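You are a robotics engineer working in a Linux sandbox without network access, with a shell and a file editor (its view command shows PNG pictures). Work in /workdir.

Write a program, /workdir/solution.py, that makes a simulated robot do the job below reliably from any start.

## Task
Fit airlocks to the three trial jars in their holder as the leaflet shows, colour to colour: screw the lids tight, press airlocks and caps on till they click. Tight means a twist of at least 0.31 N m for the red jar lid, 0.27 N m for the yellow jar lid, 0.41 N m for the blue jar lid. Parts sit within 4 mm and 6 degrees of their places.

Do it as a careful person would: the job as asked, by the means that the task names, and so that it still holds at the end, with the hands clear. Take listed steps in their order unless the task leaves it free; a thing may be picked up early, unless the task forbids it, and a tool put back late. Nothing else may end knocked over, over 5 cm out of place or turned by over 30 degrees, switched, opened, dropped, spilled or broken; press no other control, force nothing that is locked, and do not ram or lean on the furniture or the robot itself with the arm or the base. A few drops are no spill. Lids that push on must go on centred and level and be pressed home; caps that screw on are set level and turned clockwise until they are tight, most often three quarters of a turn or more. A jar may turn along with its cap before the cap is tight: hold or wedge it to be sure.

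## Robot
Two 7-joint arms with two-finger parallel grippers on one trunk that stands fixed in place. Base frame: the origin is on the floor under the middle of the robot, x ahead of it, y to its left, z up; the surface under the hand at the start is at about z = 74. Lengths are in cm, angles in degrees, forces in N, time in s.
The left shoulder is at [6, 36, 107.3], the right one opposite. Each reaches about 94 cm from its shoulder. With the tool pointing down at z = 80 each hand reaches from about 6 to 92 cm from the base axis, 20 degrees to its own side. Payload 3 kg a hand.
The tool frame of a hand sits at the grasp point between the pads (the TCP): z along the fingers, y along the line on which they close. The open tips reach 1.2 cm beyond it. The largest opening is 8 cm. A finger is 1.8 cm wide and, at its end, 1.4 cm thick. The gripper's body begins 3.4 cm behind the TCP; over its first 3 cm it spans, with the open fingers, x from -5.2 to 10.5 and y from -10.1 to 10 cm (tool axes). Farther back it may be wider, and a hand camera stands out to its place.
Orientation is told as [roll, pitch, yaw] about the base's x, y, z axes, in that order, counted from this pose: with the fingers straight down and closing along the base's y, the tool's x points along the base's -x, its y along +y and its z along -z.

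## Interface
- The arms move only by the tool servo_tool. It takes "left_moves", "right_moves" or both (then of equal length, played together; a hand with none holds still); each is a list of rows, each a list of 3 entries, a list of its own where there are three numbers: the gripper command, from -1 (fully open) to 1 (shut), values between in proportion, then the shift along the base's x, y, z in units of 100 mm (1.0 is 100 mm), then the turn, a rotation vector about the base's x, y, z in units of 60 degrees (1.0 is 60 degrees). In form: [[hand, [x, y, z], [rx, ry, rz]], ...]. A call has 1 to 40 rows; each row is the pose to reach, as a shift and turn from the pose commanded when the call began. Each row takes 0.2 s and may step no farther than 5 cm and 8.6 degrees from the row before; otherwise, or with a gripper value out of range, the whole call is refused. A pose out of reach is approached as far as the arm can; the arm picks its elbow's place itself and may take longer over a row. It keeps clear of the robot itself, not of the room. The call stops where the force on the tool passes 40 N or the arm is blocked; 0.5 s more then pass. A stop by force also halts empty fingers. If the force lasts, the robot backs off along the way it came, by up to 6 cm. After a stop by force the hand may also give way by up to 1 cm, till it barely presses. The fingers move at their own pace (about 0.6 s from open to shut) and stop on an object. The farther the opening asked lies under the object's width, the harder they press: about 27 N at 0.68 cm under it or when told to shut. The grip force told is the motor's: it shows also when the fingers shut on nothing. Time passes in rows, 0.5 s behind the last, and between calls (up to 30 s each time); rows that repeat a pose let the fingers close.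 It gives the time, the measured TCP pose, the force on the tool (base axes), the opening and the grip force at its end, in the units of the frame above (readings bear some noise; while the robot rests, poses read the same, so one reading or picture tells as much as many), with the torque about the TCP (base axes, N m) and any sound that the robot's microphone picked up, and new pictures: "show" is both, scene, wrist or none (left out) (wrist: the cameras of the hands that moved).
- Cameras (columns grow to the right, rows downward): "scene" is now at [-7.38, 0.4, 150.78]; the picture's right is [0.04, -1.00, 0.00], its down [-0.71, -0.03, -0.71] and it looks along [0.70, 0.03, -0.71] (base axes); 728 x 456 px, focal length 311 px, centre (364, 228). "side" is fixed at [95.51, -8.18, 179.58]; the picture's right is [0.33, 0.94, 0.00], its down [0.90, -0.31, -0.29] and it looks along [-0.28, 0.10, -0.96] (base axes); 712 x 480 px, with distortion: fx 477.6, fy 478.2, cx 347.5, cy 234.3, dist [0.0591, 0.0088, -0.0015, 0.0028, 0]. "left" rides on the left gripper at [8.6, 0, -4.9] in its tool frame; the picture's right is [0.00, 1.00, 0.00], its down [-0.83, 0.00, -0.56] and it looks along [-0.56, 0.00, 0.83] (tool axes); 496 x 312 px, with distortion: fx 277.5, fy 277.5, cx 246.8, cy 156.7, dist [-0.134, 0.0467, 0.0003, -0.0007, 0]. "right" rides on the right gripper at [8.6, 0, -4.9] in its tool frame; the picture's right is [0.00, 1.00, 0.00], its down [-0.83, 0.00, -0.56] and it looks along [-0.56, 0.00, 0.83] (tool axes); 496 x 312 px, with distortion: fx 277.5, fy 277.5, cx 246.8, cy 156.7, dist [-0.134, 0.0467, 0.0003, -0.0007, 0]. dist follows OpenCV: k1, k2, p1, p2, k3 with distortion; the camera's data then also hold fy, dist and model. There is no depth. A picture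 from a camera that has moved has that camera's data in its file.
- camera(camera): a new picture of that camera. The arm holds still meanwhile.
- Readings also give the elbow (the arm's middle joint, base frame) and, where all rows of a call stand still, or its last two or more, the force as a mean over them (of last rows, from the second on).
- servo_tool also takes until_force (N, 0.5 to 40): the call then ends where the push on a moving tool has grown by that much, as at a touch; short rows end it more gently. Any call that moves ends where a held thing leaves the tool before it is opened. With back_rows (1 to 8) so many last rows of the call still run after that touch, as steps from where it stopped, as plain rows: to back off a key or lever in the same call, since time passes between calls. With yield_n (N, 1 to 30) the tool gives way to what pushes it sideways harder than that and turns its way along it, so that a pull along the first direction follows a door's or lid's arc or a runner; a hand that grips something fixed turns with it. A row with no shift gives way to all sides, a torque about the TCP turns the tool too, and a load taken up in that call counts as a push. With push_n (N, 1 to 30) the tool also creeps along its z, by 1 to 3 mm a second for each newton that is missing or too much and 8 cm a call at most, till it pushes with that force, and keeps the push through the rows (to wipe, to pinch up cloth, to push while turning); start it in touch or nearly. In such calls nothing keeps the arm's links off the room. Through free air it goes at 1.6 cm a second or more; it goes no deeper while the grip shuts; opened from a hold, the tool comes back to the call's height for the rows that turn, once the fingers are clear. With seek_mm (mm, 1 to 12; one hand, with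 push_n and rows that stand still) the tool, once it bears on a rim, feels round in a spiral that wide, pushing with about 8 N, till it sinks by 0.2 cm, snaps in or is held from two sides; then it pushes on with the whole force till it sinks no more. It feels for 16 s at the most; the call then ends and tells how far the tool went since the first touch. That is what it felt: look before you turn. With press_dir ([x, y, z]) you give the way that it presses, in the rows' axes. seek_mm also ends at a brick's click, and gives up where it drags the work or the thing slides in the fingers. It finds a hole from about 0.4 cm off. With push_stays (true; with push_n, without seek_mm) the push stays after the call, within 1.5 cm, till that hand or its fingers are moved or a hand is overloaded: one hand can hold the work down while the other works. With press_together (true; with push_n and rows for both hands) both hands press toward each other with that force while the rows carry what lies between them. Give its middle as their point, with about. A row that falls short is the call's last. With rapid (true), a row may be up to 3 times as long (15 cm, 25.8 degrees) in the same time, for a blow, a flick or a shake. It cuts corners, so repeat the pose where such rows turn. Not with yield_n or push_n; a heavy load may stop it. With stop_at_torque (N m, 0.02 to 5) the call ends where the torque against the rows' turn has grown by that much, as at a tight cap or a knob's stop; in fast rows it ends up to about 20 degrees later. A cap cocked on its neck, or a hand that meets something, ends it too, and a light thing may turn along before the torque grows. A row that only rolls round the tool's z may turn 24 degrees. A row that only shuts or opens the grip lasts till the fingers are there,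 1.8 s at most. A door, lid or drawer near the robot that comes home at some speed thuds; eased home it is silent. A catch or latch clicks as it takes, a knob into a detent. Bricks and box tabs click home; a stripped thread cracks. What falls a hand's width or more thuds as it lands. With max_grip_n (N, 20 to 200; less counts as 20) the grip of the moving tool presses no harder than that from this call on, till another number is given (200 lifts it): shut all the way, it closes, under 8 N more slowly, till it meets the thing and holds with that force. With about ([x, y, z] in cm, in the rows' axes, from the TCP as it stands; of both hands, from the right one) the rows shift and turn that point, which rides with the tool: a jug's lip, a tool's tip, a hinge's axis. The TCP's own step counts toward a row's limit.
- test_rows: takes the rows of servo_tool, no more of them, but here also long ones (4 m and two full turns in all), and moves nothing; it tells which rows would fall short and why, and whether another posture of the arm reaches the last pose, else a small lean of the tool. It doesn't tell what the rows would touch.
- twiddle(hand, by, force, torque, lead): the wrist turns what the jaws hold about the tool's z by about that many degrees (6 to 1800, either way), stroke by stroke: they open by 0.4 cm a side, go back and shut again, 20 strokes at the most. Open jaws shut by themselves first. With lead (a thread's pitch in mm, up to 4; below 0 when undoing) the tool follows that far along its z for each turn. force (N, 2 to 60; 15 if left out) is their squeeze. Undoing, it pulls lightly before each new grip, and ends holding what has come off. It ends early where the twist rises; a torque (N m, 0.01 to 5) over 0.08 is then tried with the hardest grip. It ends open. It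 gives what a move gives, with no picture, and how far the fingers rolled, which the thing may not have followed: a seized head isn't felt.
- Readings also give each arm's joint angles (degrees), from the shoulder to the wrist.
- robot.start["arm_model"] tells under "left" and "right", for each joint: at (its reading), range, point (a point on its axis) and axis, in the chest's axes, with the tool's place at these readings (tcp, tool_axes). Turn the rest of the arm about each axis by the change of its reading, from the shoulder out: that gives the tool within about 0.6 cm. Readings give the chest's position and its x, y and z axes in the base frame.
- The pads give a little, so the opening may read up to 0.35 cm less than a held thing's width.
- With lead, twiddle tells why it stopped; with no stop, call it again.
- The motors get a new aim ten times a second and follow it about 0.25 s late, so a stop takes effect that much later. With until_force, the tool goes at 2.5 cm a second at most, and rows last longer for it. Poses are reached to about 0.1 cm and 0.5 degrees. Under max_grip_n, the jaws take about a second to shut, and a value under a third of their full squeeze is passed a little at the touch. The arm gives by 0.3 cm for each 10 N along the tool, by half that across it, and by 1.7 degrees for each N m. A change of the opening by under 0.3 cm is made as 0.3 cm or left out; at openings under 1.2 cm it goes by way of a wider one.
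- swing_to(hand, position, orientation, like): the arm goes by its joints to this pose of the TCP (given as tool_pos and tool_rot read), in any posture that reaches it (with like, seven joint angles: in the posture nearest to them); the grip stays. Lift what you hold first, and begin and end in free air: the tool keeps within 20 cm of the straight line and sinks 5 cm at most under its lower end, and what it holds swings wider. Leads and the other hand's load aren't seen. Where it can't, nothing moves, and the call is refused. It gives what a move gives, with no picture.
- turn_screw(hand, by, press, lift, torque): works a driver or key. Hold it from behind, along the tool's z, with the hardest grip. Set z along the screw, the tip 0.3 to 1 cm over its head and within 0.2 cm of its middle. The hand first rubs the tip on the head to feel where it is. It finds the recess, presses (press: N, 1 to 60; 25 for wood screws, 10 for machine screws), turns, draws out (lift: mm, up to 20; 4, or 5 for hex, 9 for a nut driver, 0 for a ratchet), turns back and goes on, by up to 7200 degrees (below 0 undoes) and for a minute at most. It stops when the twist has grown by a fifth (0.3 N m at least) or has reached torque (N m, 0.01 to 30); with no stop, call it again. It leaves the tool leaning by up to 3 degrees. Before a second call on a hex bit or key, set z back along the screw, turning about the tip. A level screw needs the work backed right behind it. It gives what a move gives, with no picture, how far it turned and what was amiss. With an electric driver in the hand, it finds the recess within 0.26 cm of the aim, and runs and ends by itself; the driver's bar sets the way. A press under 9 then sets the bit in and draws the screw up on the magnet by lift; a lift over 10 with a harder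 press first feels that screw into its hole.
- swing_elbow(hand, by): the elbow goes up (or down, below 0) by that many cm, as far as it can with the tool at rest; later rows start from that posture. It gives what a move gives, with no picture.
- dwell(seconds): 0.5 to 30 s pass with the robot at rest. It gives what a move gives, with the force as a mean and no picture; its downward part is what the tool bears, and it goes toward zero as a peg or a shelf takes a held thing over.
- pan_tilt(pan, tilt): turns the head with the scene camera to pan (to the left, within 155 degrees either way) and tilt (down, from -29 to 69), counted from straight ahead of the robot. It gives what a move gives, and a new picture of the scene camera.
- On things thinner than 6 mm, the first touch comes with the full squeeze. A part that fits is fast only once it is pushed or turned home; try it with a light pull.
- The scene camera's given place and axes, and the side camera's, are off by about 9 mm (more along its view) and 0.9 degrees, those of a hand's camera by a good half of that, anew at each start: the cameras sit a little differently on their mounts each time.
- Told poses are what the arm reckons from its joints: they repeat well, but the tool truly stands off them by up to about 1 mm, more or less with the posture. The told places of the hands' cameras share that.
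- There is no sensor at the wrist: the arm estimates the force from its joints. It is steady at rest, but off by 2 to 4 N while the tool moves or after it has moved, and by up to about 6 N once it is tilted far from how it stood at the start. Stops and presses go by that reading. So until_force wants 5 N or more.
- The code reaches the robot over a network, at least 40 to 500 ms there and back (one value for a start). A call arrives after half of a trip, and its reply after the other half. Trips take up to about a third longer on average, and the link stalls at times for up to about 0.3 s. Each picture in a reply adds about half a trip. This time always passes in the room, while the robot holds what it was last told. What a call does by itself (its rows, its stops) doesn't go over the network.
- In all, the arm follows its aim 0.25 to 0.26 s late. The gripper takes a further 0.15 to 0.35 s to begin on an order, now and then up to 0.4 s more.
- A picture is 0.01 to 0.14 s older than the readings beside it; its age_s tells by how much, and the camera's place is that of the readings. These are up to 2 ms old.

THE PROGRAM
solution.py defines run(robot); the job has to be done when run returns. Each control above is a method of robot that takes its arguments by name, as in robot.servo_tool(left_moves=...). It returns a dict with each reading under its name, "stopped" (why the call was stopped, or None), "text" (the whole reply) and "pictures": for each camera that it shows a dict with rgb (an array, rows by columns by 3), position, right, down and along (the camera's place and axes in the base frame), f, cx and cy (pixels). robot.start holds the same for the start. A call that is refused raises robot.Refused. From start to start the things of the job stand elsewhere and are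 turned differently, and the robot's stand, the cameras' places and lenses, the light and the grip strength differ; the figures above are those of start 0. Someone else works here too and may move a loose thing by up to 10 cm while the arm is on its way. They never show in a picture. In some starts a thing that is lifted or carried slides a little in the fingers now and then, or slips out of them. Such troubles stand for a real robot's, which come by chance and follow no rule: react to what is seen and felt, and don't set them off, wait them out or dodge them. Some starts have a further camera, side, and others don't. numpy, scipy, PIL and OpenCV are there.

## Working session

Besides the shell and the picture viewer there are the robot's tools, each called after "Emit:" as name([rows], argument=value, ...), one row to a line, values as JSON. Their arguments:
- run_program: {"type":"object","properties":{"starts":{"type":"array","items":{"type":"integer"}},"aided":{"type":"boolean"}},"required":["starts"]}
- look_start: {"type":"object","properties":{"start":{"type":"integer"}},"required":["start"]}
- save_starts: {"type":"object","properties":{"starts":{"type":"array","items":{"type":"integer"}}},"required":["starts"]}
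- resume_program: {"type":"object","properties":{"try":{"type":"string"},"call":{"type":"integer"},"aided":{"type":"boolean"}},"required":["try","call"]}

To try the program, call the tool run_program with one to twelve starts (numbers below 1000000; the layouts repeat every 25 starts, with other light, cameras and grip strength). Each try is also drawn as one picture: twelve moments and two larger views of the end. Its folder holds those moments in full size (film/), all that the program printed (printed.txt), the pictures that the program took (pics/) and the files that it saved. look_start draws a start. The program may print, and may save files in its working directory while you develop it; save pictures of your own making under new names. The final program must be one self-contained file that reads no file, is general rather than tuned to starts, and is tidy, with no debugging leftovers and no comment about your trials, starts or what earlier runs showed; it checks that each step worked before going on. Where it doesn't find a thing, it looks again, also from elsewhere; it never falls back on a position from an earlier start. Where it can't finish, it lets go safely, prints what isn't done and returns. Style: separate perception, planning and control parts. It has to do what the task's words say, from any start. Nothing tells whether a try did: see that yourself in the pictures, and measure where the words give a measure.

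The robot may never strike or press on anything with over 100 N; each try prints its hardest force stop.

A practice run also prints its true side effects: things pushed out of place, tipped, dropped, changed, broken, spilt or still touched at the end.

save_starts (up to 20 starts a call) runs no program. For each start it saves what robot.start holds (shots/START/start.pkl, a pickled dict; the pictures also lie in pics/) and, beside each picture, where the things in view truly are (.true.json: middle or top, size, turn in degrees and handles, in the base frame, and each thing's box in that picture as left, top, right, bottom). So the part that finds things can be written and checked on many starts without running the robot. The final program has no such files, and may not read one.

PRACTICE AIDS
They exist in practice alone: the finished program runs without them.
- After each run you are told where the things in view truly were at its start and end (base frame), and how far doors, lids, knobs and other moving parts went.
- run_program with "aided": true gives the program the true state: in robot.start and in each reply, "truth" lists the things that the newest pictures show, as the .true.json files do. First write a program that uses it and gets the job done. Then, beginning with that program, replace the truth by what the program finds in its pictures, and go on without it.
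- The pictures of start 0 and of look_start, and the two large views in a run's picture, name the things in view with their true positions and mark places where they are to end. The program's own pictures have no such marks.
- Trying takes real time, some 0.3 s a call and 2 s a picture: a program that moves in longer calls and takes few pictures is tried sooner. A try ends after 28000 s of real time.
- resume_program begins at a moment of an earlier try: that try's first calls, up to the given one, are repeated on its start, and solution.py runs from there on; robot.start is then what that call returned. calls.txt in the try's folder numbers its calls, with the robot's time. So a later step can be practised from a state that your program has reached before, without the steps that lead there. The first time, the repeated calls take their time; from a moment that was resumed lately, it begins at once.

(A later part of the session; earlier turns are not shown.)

```bash
cd /workdir; cat src/5_room.py src/6_plan.py
```

```text
# ======================================================================== planning: the arms and the room

LINK_RADIUS = 5.8


class Kinematics:
    """Forward and inverse kinematics of one arm, for many poses at once."""

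    def __init__(self, start, side):
        model = start["arm_model"][side]
        chest = np.array(start["chest position"], float)
        axes = np.array(start["chest axes"], float).T
        self.zero = np.radians(model["at"])
        self.low, self.high = np.radians(model["range"]).T
        self.points = np.array(model["point"]) @ axes.T + chest
        self.axes = unit(np.array(model["axis"]) @ axes.T)
        self.tcp = axes @ model["tcp"] + chest
        self.tool = orthonormal(axes @ np.array(model["tool_axes"]).T)
        self.cross = [np.cross(np.eye(3), a) for a in self.axes]
        self.bulge = 1 if side == "right" else -1
        self.wound = self.low[6] + 0.25 if self.axes[6] @ self.tool[:, 2] > 0 else self.high[6] - 0.25  # to screw from

    def forward(self, q):
        """TCP, tool axes, and each joint's point and axis for joint angles q (n x 7)."""
        change = np.atleast_2d(q) - self.zero
        rot = np.tile(np.eye(3), (len(change), 1, 1))
        shift = np.zeros((len(change), 3))
        points, axes = [], []
        for k, (point, axis, cross) in enumerate(zip(self.points, self.axes, self.cross)):
            points.append(rot @ point + shift)
            axes.append(rot @ axis)
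            angle = change[:, k, None, None]
            rot = rot @ (np.eye(3) + np.sin(angle) * cross + (1 - np.cos(angle)) * (cross @ cross))
            shift = points[-1] - rot @ point
        return rot @ self.tcp + shift, rot @ self.tool, np.stack(points, 1), np.stack(axes, 1)

    def links(self, q):
        """The middles of balls of LINK_RADIUS that fill the wrist and the forearm."""
        tcp, tool, points, axes = self.forward(q)
        wrist, bulge, forearm = points[:, 5], 7 * self.bulge * axes[:, 5], -axes[:, 4]
        forearm = forearm * np.sign(np.sum(forearm * (points[:, 3] - wrist), 1, keepdims=True))
        head = tcp - 22 * tool[..., 2]
        return np.stack([head, (head + wrist) / 2, wrist, wrist + bulge, wrist + bulge + 7 * forearm,
                         wrist + bulge / 2 + 14 * forearm, wrist + 21 * forearm, wrist + 28 * forearm], 1)

    def margin(self, q):
        """Degrees left to the nearest joint stop."""
        return np.degrees(np.minimum(q - self.low, self.high - q).min(-1))

    def strain(self, q):
        """How awkward a posture is: joints near their stops, the elbow swung far out."""
        room = np.degrees(np.minimum(q - self.low, self.high - q))
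        return (np.clip(1 - room / 35, 0, None) ** 2).sum(-1) + 0.12 * q[..., 2] ** 2

    def track(self, q, pos, rot, steps=30, relax=True):
        """Joint angles near q that reach the poses, and whether they do."""
        q = np.array(q, float)
        for step in range(steps + 1):
            tcp, tool, points, axes = self.forward(q)
            error = np.c_[(pos - tcp) / 30, Rot.from_matrix(rot @ tool.transpose(0, 2, 1)).as_rotvec()]
            if step == steps:
                break
            jac = np.concatenate([np.cross(axes, tcp[:, None] - points) / 30, axes], 2)
            inverse = jac @ np.linalg.inv(jac.transpose(0, 2, 1) @ jac + 2e-3 * np.eye(6))
            move = (inverse @ error[..., None])[..., 0]
            if relax and step < steps - 5:
                zone = np.radians(35)
                ease = np.clip(1 - (q - self.low) / zone, 0, None) - np.clip(1 - (self.high - q) / zone, 0, None)
                ease[:, 2] -= 0.08 * q[:, 2]
                move += 0.6 * (ease - (inverse @ (jac.transpose(0, 2, 1) @ ease[..., None]))[..., 0])
            move *= np.minimum(1, 0.5 / (np.abs(move).max(1, keepdims=True) + 1e-9))
            q = np.clip(q + move, self.low + 0.02, self.high - 0.02)
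        return q, (np.linalg.norm(error[:, :3], axis=1) < 0.005) & (np.linalg.norm(error[:, 3:], axis=1) < 0.01)

    def solve(self, pos, rot):
        """The easiest posture for each pose, and its strain (infinite where out of reach)."""
        pos, rot = np.reshape(pos, (-1, 3)), np.reshape(rot, (-1, 3, 3))
        seeds = np.radians([[20, 30, 0, 95, 0, 55, roll] for roll in (-160, -45, 70)])
        n = len(pos)
        q, reached = self.track(np.repeat(seeds, n, 0), np.tile(pos, (3, 1)), np.tile(rot, (3, 1, 1)))
        strain = np.where(reached, self.strain(q), np.inf).reshape(3, n)
        best = strain.argmin(0)
        return q.reshape(3, n, 7)[best, np.arange(n)], strain[best, np.arange(n)]


def surface(boxes, step):
    """Points on the outside of some boxes."""
    clouds = []
    for low, high in boxes:
        cloud = grid(*(np.linspace(a, b, int(np.ceil((b - a) / step)) + 1) for a, b in zip(low, high)))
        clouds.append(cloud[np.any(np.isclose(cloud, low) | np.isclose(cloud, high), 1)])
    return np.concatenate(clouds)


PALM_POINTS, FINGER_POINTS = surface(PALM, 1.8), surface(FINGER, 0.75)


def finger_points(openings):
    one = FINGER_POINTS + np.multiply.outer(openings, Y)[..., None, :] / 2
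    return np.concatenate([one, one * [1, -1, 1]], -2)


def placed(points, positions, rots):
    """The points of a tool, at each of its poses."""
    return points @ rots.transpose(0, 2, 1) + positions[:, None]


def box_distance(thing, size, points):
    out = np.abs(thing.local(points)) - size / 2
    return np.linalg.norm(np.maximum(out, 0), axis=-1) + np.minimum(out.max(-1), 0)


class Room:
    """What the hands have to keep clear of: the bench's fixtures and the given parts."""

    def __init__(self, bench, parts):
        self.bench = bench
        self.solids = [(part.hull(), part.distance) for part in parts]
        for thing, size in ((bench.holder, HOLDER_SIZE), (bench.rack, RACK_SIZE)):
            self.solids.append((thing.world(corners(-size / 2, size / 2)), partial(box_distance, thing, size)))

    def height(self, points):
        return np.minimum(points[..., 2] - TABLE, box_distance(self.bench.mat, MAT_SIZE, points))

    def leaflet_distance(self, points):
        """The leaflet counts as solid from its face back to the wall."""
        leaflet = self.bench.leaflet
        local, ahead = leaflet.local(points), (points - leaflet.centre) @ unit(leaflet.rot[:, 0] * [1, 1, 0])
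        sheet = np.maximum(-local[..., 0], np.abs(local[..., 1]) - LEAFLET_SIZE[1] / 2)
        top = leaflet.world(LEAFLET_SIZE * UP / 2)[2]
        return np.minimum(np.maximum(sheet, points[..., 2] - top) - LEAFLET_SIZE[0], WALL_BEHIND_LEAFLET - ahead)

    def distance(self, points, most):
        """From each set of points to the nearest thing that stands on the table, up to a limit."""
        near = np.minimum(self.leaflet_distance(points), most)
        low, high = points.min((0, 1)), points.max((0, 1))
        for hull, distance in self.solids:
            first, last = hull.min(0) - most, hull.max(0) + most
            if np.all((first < high) & (last > low)):
                close = np.all((points > first) & (points < last), -1)
                near[close] = np.minimum(near[close], distance(points[close]))
        return near.min(-1)

    def gap(self, points, most):
        return np.minimum(self.distance(points, most), self.height(points).min(-1))

    def hand_room(self, positions, rots, openings, most=1.5):
        """How much room the hand has at each pose; below 0 it touches something."""
        fingers, palm = (placed(points, positions, rots) for points in (finger_points(openings), PALM_POINTS))
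        room = np.where(self.height(fingers).min(-1) < 0.1, -np.inf, self.height(palm).min(-1) - 0.25)
        rest = room > 0
        if rest.any():
            near = np.minimum(self.distance(fingers[rest], most), self.distance(palm[rest], most + 0.3) - 0.3)
            room[rest] = np.minimum(room[rest], near)
        return room

    def link_room(self, kinematics, q, most=3.0):
        return self.gap(kinematics.links(q), most + LINK_RADIUS) - LINK_RADIUS


class UnseenRoom(Room):
    """The room before the first look: all that is lower than a finished stack counts as taken."""

    def __init__(self):
        pass

    def gap(self, points, most):
        return points[..., 2].min(-1) - (TABLE + 18)


# ======================================================================== planning: grasps

SIDES = {"left": 1, "right": -1}
PARKING = {side: np.array([36.0, 56.0 * sign, 108.0]) for side, sign in SIDES.items()}
HOVER = 2.5  # how far over a rim a part is held to be lined up


@dataclass(eq=False)
class Grasp:
    """The tool's pose in the frame of a part."""
    offset: np.ndarray
    rot: np.ndarray
    width: float
    cost: float = 0.0


def across(kind, height, slant, side=-1, short=0.0, cost=0.0):
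    """Jaws across a part, the tool slanted from its axis, the camera toward its top (1) or its foot (-1)."""
    z = -turn(Y, slant) @ UP
    return Grasp(height * UP + short * X, np.column_stack([np.cross(side * Y, z), side * Y, z]), 2 * kind.widest, cost)


def lengthwise(height, short, width, skew, lean, side, cost):
    """Jaws on the two ends of a part, turned from its axis by the skew and leaning about their closing line."""
    axes = turn(X, skew) @ turn(UP, lean) @ np.column_stack([np.cross(side * UP, -X), side * UP, -X])
    return Grasp(height * UP + short * X, axes, width, cost)


def clear_of(kind, grasps):
    body = Part.at(kind, "white", np.zeros(3), UP)
    return [grasp for grasp in grasps if body.distance(PALM_POINTS @ grasp.rot.T + grasp.offset).min() > 0.3]


def slants(most, step):
    return [(slant, side) for slant in np.arange(0, most + 1, step) for side in (-1, 1) if slant or side < 0]


@cache
def fitting_grasps(kind):
    """The ways to hold a part from which it can be fitted; the hand's camera has to see what matters."""
    if kind is JAR:
        found = [across(kind, t, slant, side, 0, slant / 200 + 0.15 * (side > 0) + abs(t - 2.3) / 5)
                 for t in (2.3, 2.8) for slant, side in slants(90, 15)]
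    elif kind is AIRLOCK:
        found = [across(kind, t, slant, side, short, abs(slant - 30) / 100 + abs(t - 2.4) / 10 + short / 3)
                 for t in (2.4, 1.0) for slant, side in slants(70, 10) for short in (0, 0.6) if side < 0]
    elif kind is FLOAT:
        found = [across(kind, t, slant, side, short, slant / 200 + 0.1 * (side > 0) + abs(t - 1.7) / 5 + short / 4)
                 for t in (1.7, 1.2) for slant, side in slants(90, 10) for short in (0, 0.4, 0.7) if slant or not short]
    else:
        found = [across(kind, 1.4 - kind.half, 0)]
    return clear_of(kind, found)


@cache
def moving_grasps(kind):
    """The ways to hold a part that do for getting it out of a tight place."""
    if kind in (LID, CAP):
        return [across(kind, 1.4 - kind.half + slant / 100, slant, side, short, slant / 60 + short / 2)
                for slant, side in slants(40, 10) for short in (0, 0.4)]
    heights = {JAR: (2.3, 0, -2.3, -4.2), AIRLOCK: (3.3, 1.5, -0.8), FLOAT: (1.5, 0.8, 0, -0.8, -1.5)}[kind]
    found = [across(kind, t, slant, side, short, abs(t) / kind.half / 3 + short / 3)
             for t in heights for slant, side in slants(150, 10) for short in (0.3, 0.7)]
    leans = list(product(range(-50, 51, 10), (-1, 1)))
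    if kind is AIRLOCK:
        found += [lengthwise(0.85, 1.8, 6.1, skew, 0, side, 1.0) for skew in (-8, 0, 8) for side in (-1, 1)]
        found += [lengthwise(1.1, 0.5, 6.5, skew, lean, side, 0.8) for skew in (-30, 30) for lean, side in leans]
    if kind is FLOAT:
        found += [lengthwise(0, short, 3.3 + abs(skew) / 35, skew, 0, side, 0.3 + abs(skew) / 40)
                  for short in (0.35, 0.75) for skew in (-20, 0, 20) for side in (-1, 1)]
    return clear_of(kind, found)


@dataclass
class Stance:
    """A pose of the tool at a part, the way back from it, and the arm and the posture that reach it."""
    grasp: Grasp
    position: np.ndarray
    rot: np.ndarray
    back: np.ndarray
    cost: float
    opening: float = 0.0
    side: str = None
    joints: np.ndarray = None


def stack(stances, *names):
    return (np.array([getattr(stance, name) for stance in stances]) for name in names)


def with_room(room, stances):
    """Those stances that the open hand can come down to, each with its opening and the cost of tight room."""
    positions, rots, backs = stack(stances, "position", "rot", "back")
    widths = np.array([stance.grasp.width for stance in stances])
    openings, worth = widths.copy(), np.full(len(stances), -np.inf)
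    for gap, loss in ((0.35, 0.45), (0.8, 0.0)):
        opening = np.minimum(widths + 2 * gap, 8.0)
        free = np.where(np.isfinite(worth) | (gap < 0.5), np.inf, 0)
        for share, lift in ((0, 0), (0.5, 0), (1, 0), (1, 4), (1, 9)):
            k = np.nonzero(free > 0.03)[0]
            if len(k):
                at = positions[k] + share * backs[k] + lift * UP
                free[k] = np.minimum(free[k], room.hand_room(at, rots[k], opening[k]))
        better = (free > 0.03) & (free - loss > worth)
        openings[better], worth[better] = opening[better], free[better] - loss
    return [replace(stance, opening=opening, cost=stance.cost + 0.4 * (1.5 - free) ** 2)
            for stance, opening, free in zip(stances, openings, worth) if np.isfinite(free)]


def within_reach(side, kinematics, room, stances):
    """Those stances that an arm reaches, each with its posture and the cost of its strain."""
    positions, rots, backs = stack(stances, "position", "rot", "back")
    joints, strain = kinematics.solve(positions, rots)
    before, reached = kinematics.track(joints, positions + backs, rots, 10, False)
    links = np.minimum(room.link_room(kinematics, joints), room.link_room(kinematics, before))
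    margin = np.minimum(kinematics.margin(joints), kinematics.margin(before))
    apart = np.linalg.norm((positions - PARKING[side] * [1, -1, 1])[:, :2], axis=1) > 33
    costs = np.where(reached & apart & (links > 0.5) & (margin > 4), strain + 0.1 * (3 - links), np.inf)
    return [replace(stance, side=side, joints=q, cost=stance.cost + cost)
            for stance, q, cost in zip(stances, joints, costs) if np.isfinite(cost)]


def best_stance(arms, room, stances, further=lambda stance: 0.0, slack=0.5):
    """A cheap stance that one of the arms can take, counting the cost of what follows from it."""
    stances, best = sorted(stances, key=lambda stance: stance.cost), None
    for first in range(0, len(stances), 200):
        if best and stances[first].cost + slack > best.cost:
            break
        roomy = [stance for stance in with_room(room, stances[first:first + 200]) if not best or stance.cost < best.cost]
        reached = [stance for arm in arms.items() for stance in within_reach(*arm, room, roomy)] if roomy else []
        for stance in sorted(reached, key=lambda stance: stance.cost):
            if best and stance.cost + slack / 2 > best.cost:
                break
            stance.cost += further(stance)
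            if stance.cost < (best.cost if best else np.inf):
                best = stance
    return best


def spun(part, step):
    """The part's axes rolled about its axis, from where x is as steep as it can be."""
    lead = UP if abs(part.axis[2]) < 0.999 else X
    x = unit(lead - part.axis * (part.axis @ lead))
    return np.column_stack([x, np.cross(part.axis, x), part.axis]) @ turn(UP, np.arange(0, 360, step))


def from_above(part, grasps, cost=0.0):
    """The stances at a part that rests on the bench. Jaws that close level are preferred."""
    frames, found = spun(part, 15 if abs(part.axis[2]) > 0.95 else 7.5), []
    for grasp in grasps:
        positions, rots = part.centre + frames @ grasp.offset, frames @ grasp.rot
        lowest = placed(corners(*PALM[0]), positions, rots)[..., 2].min(1)
        found += [Stance(grasp, positions[k], rots[k], -4.5 * rots[k, :, 2], cost + grasp.cost + 3 * rots[k, 2, 1] ** 2)
                  for k in np.nonzero((rots[:, 2, 2] < -0.45) & (lowest > TABLE + 0.25))[0]]
    return found


def at_seat(seat, grasp):
    """The stances that hold a part at its seat. A float is let go as deep in its cup as the fingers allow."""
    frames, rise = spun(seat, 7.5), 0.0
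    positions, rots = seat.centre + frames @ grasp.offset, frames @ grasp.rot
    if seat.kind is FLOAT:
        rim = seat.centre[2] + TOUCH[FLOAT] - FLOAT.half
        rise = max(0.0, rim + 0.35 - placed(finger_points(grasp.width), positions, rots)[..., 2].min())
    return [Stance(grasp, position + rise * UP, rot, (TOUCH[seat.kind] - rise + HOVER) * UP, 0.3 * rise)
            for position, rot in zip(positions, rots) if rise < 3.7]


def set_down(bench, part, grasp):
    """The stances that hold a part just over a free spot at the robot's side of the mat, its top toward the robot."""
    kind, found = part.kind, []
    axes = [(UP, 0.0)] * (kind is not AIRLOCK)
    if kind.half > kind.widest:
        axes += [(turn(UP, heading) @ -bench.holder.rot[:, 0], 0.2 + abs(heading) / 150) for heading in range(-135, 181, 45)]
    for spot in bench.holder.world(grid((-16, -24), (-36, -27, -18, 18, 27, 36), [0])):
        crowding = min((np.linalg.norm((other.centre - spot)[:2]) for other in bench.loose if other is not part), default=99)
        for axis, cost in axes if crowding > 8 else ():
            centre = np.r_[spot[:2], bench.floors(spot)[0] + kind.reach_down(axis[2]) + 0.5]
            found += from_above(Part.at(kind, part.colour, centre, axis), [grasp], cost + ramp(crowding, 16, 8))
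    return found


def plan_taking(arms, room, part, grasps, releases):
    """The best stance to take a part with a grasp from which one of its releases can be reached."""
    @cache
    def cost_of_release(grasp, side):
        stance = best_stance({side: arms[side]}, room, releases(grasp))
        return stance.cost if stance else np.inf

    return best_stance(arms, room, from_above(part, grasps), lambda stance: cost_of_release(stance.grasp, stance.side))


def walled_in(arms, bench, part):
    """Whether the stacks will leave no way to take a part by the time its turn comes."""
    kinds = list(SEATS)
    room = Room(bench, [bench.seat(kind, colour) for kind in kinds[:kinds.index(part.kind) + 1] for colour in COLOURS])
    grasps = fitting_grasps(CAP) if part.kind is CAP else moving_grasps(part.kind)
    return best_stance(arms, room, from_above(part, grasps), slack=np.inf) is None


def viewing_pose(target, rot, distance):
    return target - rot @ (LENS + distance * SIGHT)


def plan_look(arms, room, target, heading, lean, distance):
    """A stance from which a hand's camera looks at a point, about with a heading, a lean and from a distance."""
    stances, open_hand = [], Grasp(np.zeros(3), np.eye(3), 8.0)
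    for aside, more, scale in product(range(-40, 41, 20), (-15, 0, 15), (1, 1.25, 1.5)):
        rot = tool_axes(heading + aside, lean + more)
        sight = target - np.outer(np.arange(4, distance * scale), rot @ SIGHT)
        cost = abs(aside) / 80 + abs(more) / 100 + scale + (room.gap(sight[None], 1)[0] < 0.5)
        stances.append(Stance(open_hand, viewing_pose(target, rot, distance * scale), rot, np.zeros(3), cost))
    return best_stance(arms, room, stances)


# ======================================================================== planning: ways

def raised(kinematics, pose, heights):
    """Postures with the tool straight over a pose (position, rot, joints), at each height or as near as it gets."""
    position, rot, joints = pose
    above = position + np.outer(np.maximum(heights - position[2], 0), UP)
    q, reached = kinematics.track(np.tile(joints, (len(above), 1)), above, rot, 15, False)
    reached &= kinematics.margin(q) > min(3, kinematics.margin(joints))
    return q[np.maximum.accumulate(np.arange(len(q)) * reached)]


def swings(kinematics, first, last, count):
    """The postures that split a swing so that the tool keeps near the straight line."""
    q = np.linspace(first, last, count + 1)
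    positions, rots = kinematics.forward(q)[:2]
    return kinematics.track(q, np.linspace(positions[0], positions[-1], count + 1), rots, 8 * (count > 1), False)[0]


def swing_room(kinematics, room, stops, points):
    """How much room the arm and the points that ride on its tool have in the swings from stop to stop."""
    least = np.inf
    for first, last in pairwise(stops):
        q = np.linspace(first, last, 6 + int(np.abs(last - first).sum() * 5))
        positions, rots = kinematics.forward(q)[:2]
        off = np.linalg.norm(np.cross(positions - positions[0], unit(positions[-1] - positions[0] + 1e-6)), axis=1)
        if off.max() > 15 or positions[[0, -1], 2].min() - positions[:, 2].min() > 4:
            return -np.inf
        least = min(least, room.gap(placed(points, positions, rots), 3).min(), room.link_room(kinematics, q).min())
    return least


def plan_way(kinematics, room, start, end, points):
    """The postures of a way that rises from one pose, swings across and ends over another; and its room."""
    heights = np.arange(TABLE + 8, TABLE + 45, 4)
    ends, best = list(zip(raised(kinematics, start, heights), raised(kinematics, end, heights))), (None, -np.inf)
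    for count, (first, last) in product((1, 2, 4), ends):
        stops = swings(kinematics, first, last, count)
        free = swing_room(kinematics, room, stops, points)
        if free > best[1] + 0.2:
            best = stops, free
        if free > 2.5:
            return stops, free
    return best
```

```bash
cd /workdir; cat src/7_control.py src/8_cell.py
```

```text
# ======================================================================== control: one arm

class Mishap(Exception):
    """A step did not go as planned; the message tells what was seen or felt."""


class Lost(Mishap):
    """A part isn't where it was; it is likely to lie near the given place."""

    def __init__(self, message, place):
        super().__init__(message)
        self.place = place


class Link:
    """The robot's controls, its latest readings and whether it has heard a click."""

    def __init__(self, robot):
        self.robot, self.reading, self.clicked = robot, robot.start, False

    def call(self, control, **arguments):
        try:
            reply = getattr(self.robot, control)(**arguments)
        except self.robot.Refused as refusal:
            raise Mishap(f"{control} was refused: {refusal}") from None
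        self.reading = {**self.reading, **reply}
        self.clicked |= any(sound in str(reply.get("heard")) for sound in ("click", "snap"))
        return reply


def paced(length):
    """The shares of a way, so many full rows long, at which its rows end. They shorten toward the end."""
    shares, left = [], length
    while left > 0.33:
        left -= min(1, 0.18 + 0.45 * left)
        shares.append(1 - left / length)
    return shares + [1.0]


class Arm:
    """Moves one hand. Every move is reckoned from the measured pose."""

    def __init__(self, link, side):
        self.link, self.side = link, side
        self.kinematics = Kinematics(link.robot.start, side)
        self.camera = Camera()
        self.command = -1.0
        self.held = None  # the part between the fingers, in the tool's frame
        self.width = 0.0  # of that part, as the jaws found it
        self.source = None  # the stance at which it was taken

    def read(self, name):
        return np.array(self.link.reading[f"{self.side}_{name}"], float)

    @property
    def position(self):
        return self.read("tool_pos")

    @property
    def rot(self):
        return Rot.from_euler("xyz", self.read("tool_rot"), degrees=True).as_matrix() @ TOOL_DOWN

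    @property
    def joints(self):
        return np.radians(self.read("joint angles"))

    @property
    def opening(self):
        return float(self.read("grip_width"))

    @property
    def load(self):
        """The held part, where it is now."""
        return self.held.in_world(self.position, self.rot)

    @property
    def grasp(self):
        axes = frame_along(self.held.axis)
        return Grasp(-self.held.centre @ axes, axes.T, self.width)

    def play(self, shifts, spins, **options):
        rows = [[self.command, (shift / 10).tolist(), (spin / 60).tolist()] for shift, spin in zip(shifts, spins)]
        reply = self.link.call("servo_tool", **{f"{self.side}_moves": rows}, **options)
        self.check_load()
        return reply

    def check_load(self):
        if self.held and self.opening < min(self.width - 1.5, self.width / 2):
            part, self.held = self.held, None
            raise Lost(f"the {part} slipped out of the {self.side} hand", self.position)

    def move(self, position, rot=None, **options):
        """Goes along a straight line through free air."""
        shift = position - self.position
        spin = np.zeros(3) if rot is None else Rot.from_matrix(rot @ self.rot.T).as_rotvec(degrees=True)
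        shares = paced(max(np.linalg.norm(shift) / 4.5, np.linalg.norm(spin) / 8))
        reply = self.play(np.outer(shares, shift), np.outer(shares, spin), **options)
        if np.linalg.norm(self.position - position) > 1.5:
            raise Mishap(f"the {self.side} hand fell short: {reply['stopped']}")

    def feel(self, position, force, step=0.5):
        """Creeps toward a point till the push has grown by a force; gives how far it stopped short."""
        shift = position - self.position
        shares = np.linspace(0, 1, int(np.clip(np.linalg.norm(shift) / step, 0, 39)) + 2)[1:]
        self.play(np.outer(shares, shift), np.outer(shares, np.zeros(3)), until_force=force)
        return float(np.linalg.norm(self.position - position))

    def roll(self, degrees, **options):
        """Turns the tool about its own z."""
        shares = np.linspace(0, 1, int(abs(degrees) / 20) + 2)[1:]
        self.play(np.outer(shares, np.zeros(3)), np.outer(shares, degrees * self.rot[:, 2]), **options)

    def swing(self, joints):
        """Goes to a posture by the joints. Where that is refused, the tool follows the same way by rows."""
        count = 2 + int(np.abs(joints - self.joints).max() / 0.6)
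        positions, rots = self.kinematics.forward(np.linspace(self.joints, joints, count))[:2]
        with warnings.catch_warnings(action="ignore"):
            orientation = Rot.from_matrix(rots[-1] @ TOOL_DOWN).as_euler("xyz", degrees=True)
        try:
            reply = self.link.call("swing_to", hand=self.side, position=positions[-1].tolist(),
                                   orientation=orientation.tolist(), like=np.degrees(joints).tolist())
        except Mishap:
            for position, rot in zip(positions[1:], rots[1:]):
                self.move(position, rot)
            return
        self.check_load()
        if np.linalg.norm(self.position - positions[-1]) > 2:
            raise Mishap(f"the {self.side} arm's swing fell short: {reply['stopped']}")

    def hold_still(self, **options):
        return self.play(np.zeros((1, 3)), np.zeros((1, 3)), **options)

    def open(self, opening=8.0):
        self.held = None
        if abs(self.command - (1 - opening / 4)) > 0.01:
            self.command = float(1 - opening / 4)
            self.hold_still()

    def shut(self, width):
        """Closes the jaws, which are to stop on something of about that width."""
        self.command = 1.0
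        self.hold_still()
        self.width = self.opening
        if not -0.65 < self.width - width < 0.45:
            raise Mishap(f"the {self.side} jaws stopped at {self.width:.2f} cm instead of {width:.2f} cm")

    def look(self):
        picture = self.hold_still(show="wrist")["pictures"][self.side]
        return View(picture, self.camera, (self.position, self.rot), self.opening)


# ======================================================================== control: getting about and looking

# Views of the right hand, mirrored for the left: target in the holder's frame, heading, lean, distance.
OVERVIEW = (((0, 0, 1.8), -60, -10, 29), ((0, 0, 1.8), 0, -15, 30), ((15, -6, -2), 0, 3, 35),
            ((0, 0, 1.8), 70, 10, 31), ((0, 0, 1.8), 150, -25, 31), ((14, -30, -2), 170, -28, 34),
            ((18, -24, -2), 65, 8, 35), ((20, -27, -2), 0, 0, 36), ((-3, -28, -2), 0, -10, 36))


class Cell:
    """The two arms at the bench."""

    def __init__(self, robot):
        self.link = Link(robot)
        self.arms = {side: Arm(self.link, side) for side in SIDES}
        self.models = {side: arm.kinematics for side, arm in self.arms.items()}
        self.head = Camera()
        self.bench = None

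    def room(self, but=None):
        return Room(self.bench, [part for part in self.bench.parts if part is not but]) if self.bench else UnseenRoom()

    def travel(self, arm, position, rot, joints=None):
        """Rises, swings across and comes down to a pose."""
        if joints is None:
            (joints,), (strain,) = arm.kinematics.solve(position, rot)
            if np.isinf(strain):
                raise Mishap(f"the {arm.side} hand can't reach {position.round()}")
        near = np.linalg.norm(position - arm.position) < 2.5 and np.abs(joints - arm.joints).max() < 0.3
        if not near:
            points = np.vstack([PALM_POINTS, finger_points(arm.opening)] + ([arm.held.hull()] if arm.held else []))
            stops, free = plan_way(arm.kinematics, self.room(), (arm.position, arm.rot, arm.joints),
                                   (position, rot, joints), points)
            if free < 0.5:
                raise Mishap(f"no clear way for the {arm.side} hand to {position.round()}")
            rise = arm.kinematics.forward(stops[0])[0][0, 2] - arm.position[2]
            if rise > 0.7:
                arm.move(arm.position + rise * UP)
            for stop in stops[1:]:
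                arm.swing(stop)
        if near or np.linalg.norm(position - arm.position) > 0.3:
            arm.move(position, rot)

    def park(self, arm):
        if np.linalg.norm(arm.position - PARKING[arm.side]) > 3:
            self.travel(arm, PARKING[arm.side], tool_axes(0))

    def alone(self, side):
        """An arm, once the other one is out of its way."""
        for other in self.arms.values():
            if other.side != side:
                self.park(other)
        return self.arms[side]

    def stand_by(self, stance):
        """Takes the stance's arm to where its way in begins."""
        arm = self.alone(stance.side)
        self.travel(arm, stance.position + stance.back, stance.rot, stance.joints)
        return arm

    def spot_holder(self):
        """The holder, roughly, from the head's camera."""
        for arm in self.arms.values():
            self.park(arm)
        for pan, tilt in ((0, 45), (0, 36), (20, 42), (-20, 42)):
            view = View(self.link.call("pan_tilt", pan=pan, tilt=tilt)["pictures"]["scene"], self.head)
            holder = find_fixture([view], "wood", HOLDER_SIZE, TABLE + MAT_SIZE[2] + HOLDER_SIZE[2] / 2,
                                  grid(np.arange(35, 95), np.arange(-45, 45)), upright_rots(-90, 90, 10), 8)
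            if holder and holder.rating > LIKELY:
                return holder
        raise Mishap("the holder isn't to be seen")

    def overview(self, holder, aside):
        """Pictures of the whole bench from both hands, their headings turned aside by some degrees."""
        views = []
        for side, sign in SIDES.items():
            arm = self.alone(side)
            arm.open()
            for target, heading, lean, distance in OVERVIEW:
                rot = holder.rot @ tool_axes(aside - sign * heading, lean)
                with suppress(Mishap):
                    self.travel(arm, viewing_pose(holder.world(np.multiply(target, [1, -sign, 1])), rot, distance), rot)
                    views.append(arm.look())
        return views

    def look_round(self, target, headings=(0, 90, 180, 270), lean=-8, distance=27):
        """Yields pictures of a spot from several sides, with the hand that is nearer to it as far as that will do."""
        arms = sorted(self.arms.values(), key=lambda arm: np.linalg.norm(arm.position - target))
        for heading in headings:
            stances = (plan_look({arm.side: arm.kinematics}, self.room(), target, heading, lean, distance) for arm in arms)
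            stance = next(filter(None, stances), None)
            if stance:
                with suppress(Mishap):
                    arm = self.stand_by(stance)
                    arm.open()
                    yield arm.look()

    def survey(self, aside=0):
        """Finds the fixtures and checks the stacks; forgets the loose parts. Gives the pictures."""
        holder = self.bench.holder if self.bench and not aside else self.spot_holder()
        views = self.overview(holder, aside)
        if len(views) < len(OVERVIEW):
            raise Mishap("too few pictures of the bench could be taken")
        if self.bench:
            self.bench.loose = []
            follow_holder(self.bench, holder, views)
            for colour in COLOURS:
                review_stack(self.bench, colour, views)
        else:
            calibrate(holder, views)
            self.bench = find_fixtures(views, holder) if holder.rating > SURE else None
        if not self.bench:
            raise Mishap("the holder, the mat, the rack and the leaflet weren't all made out")
        return views
```

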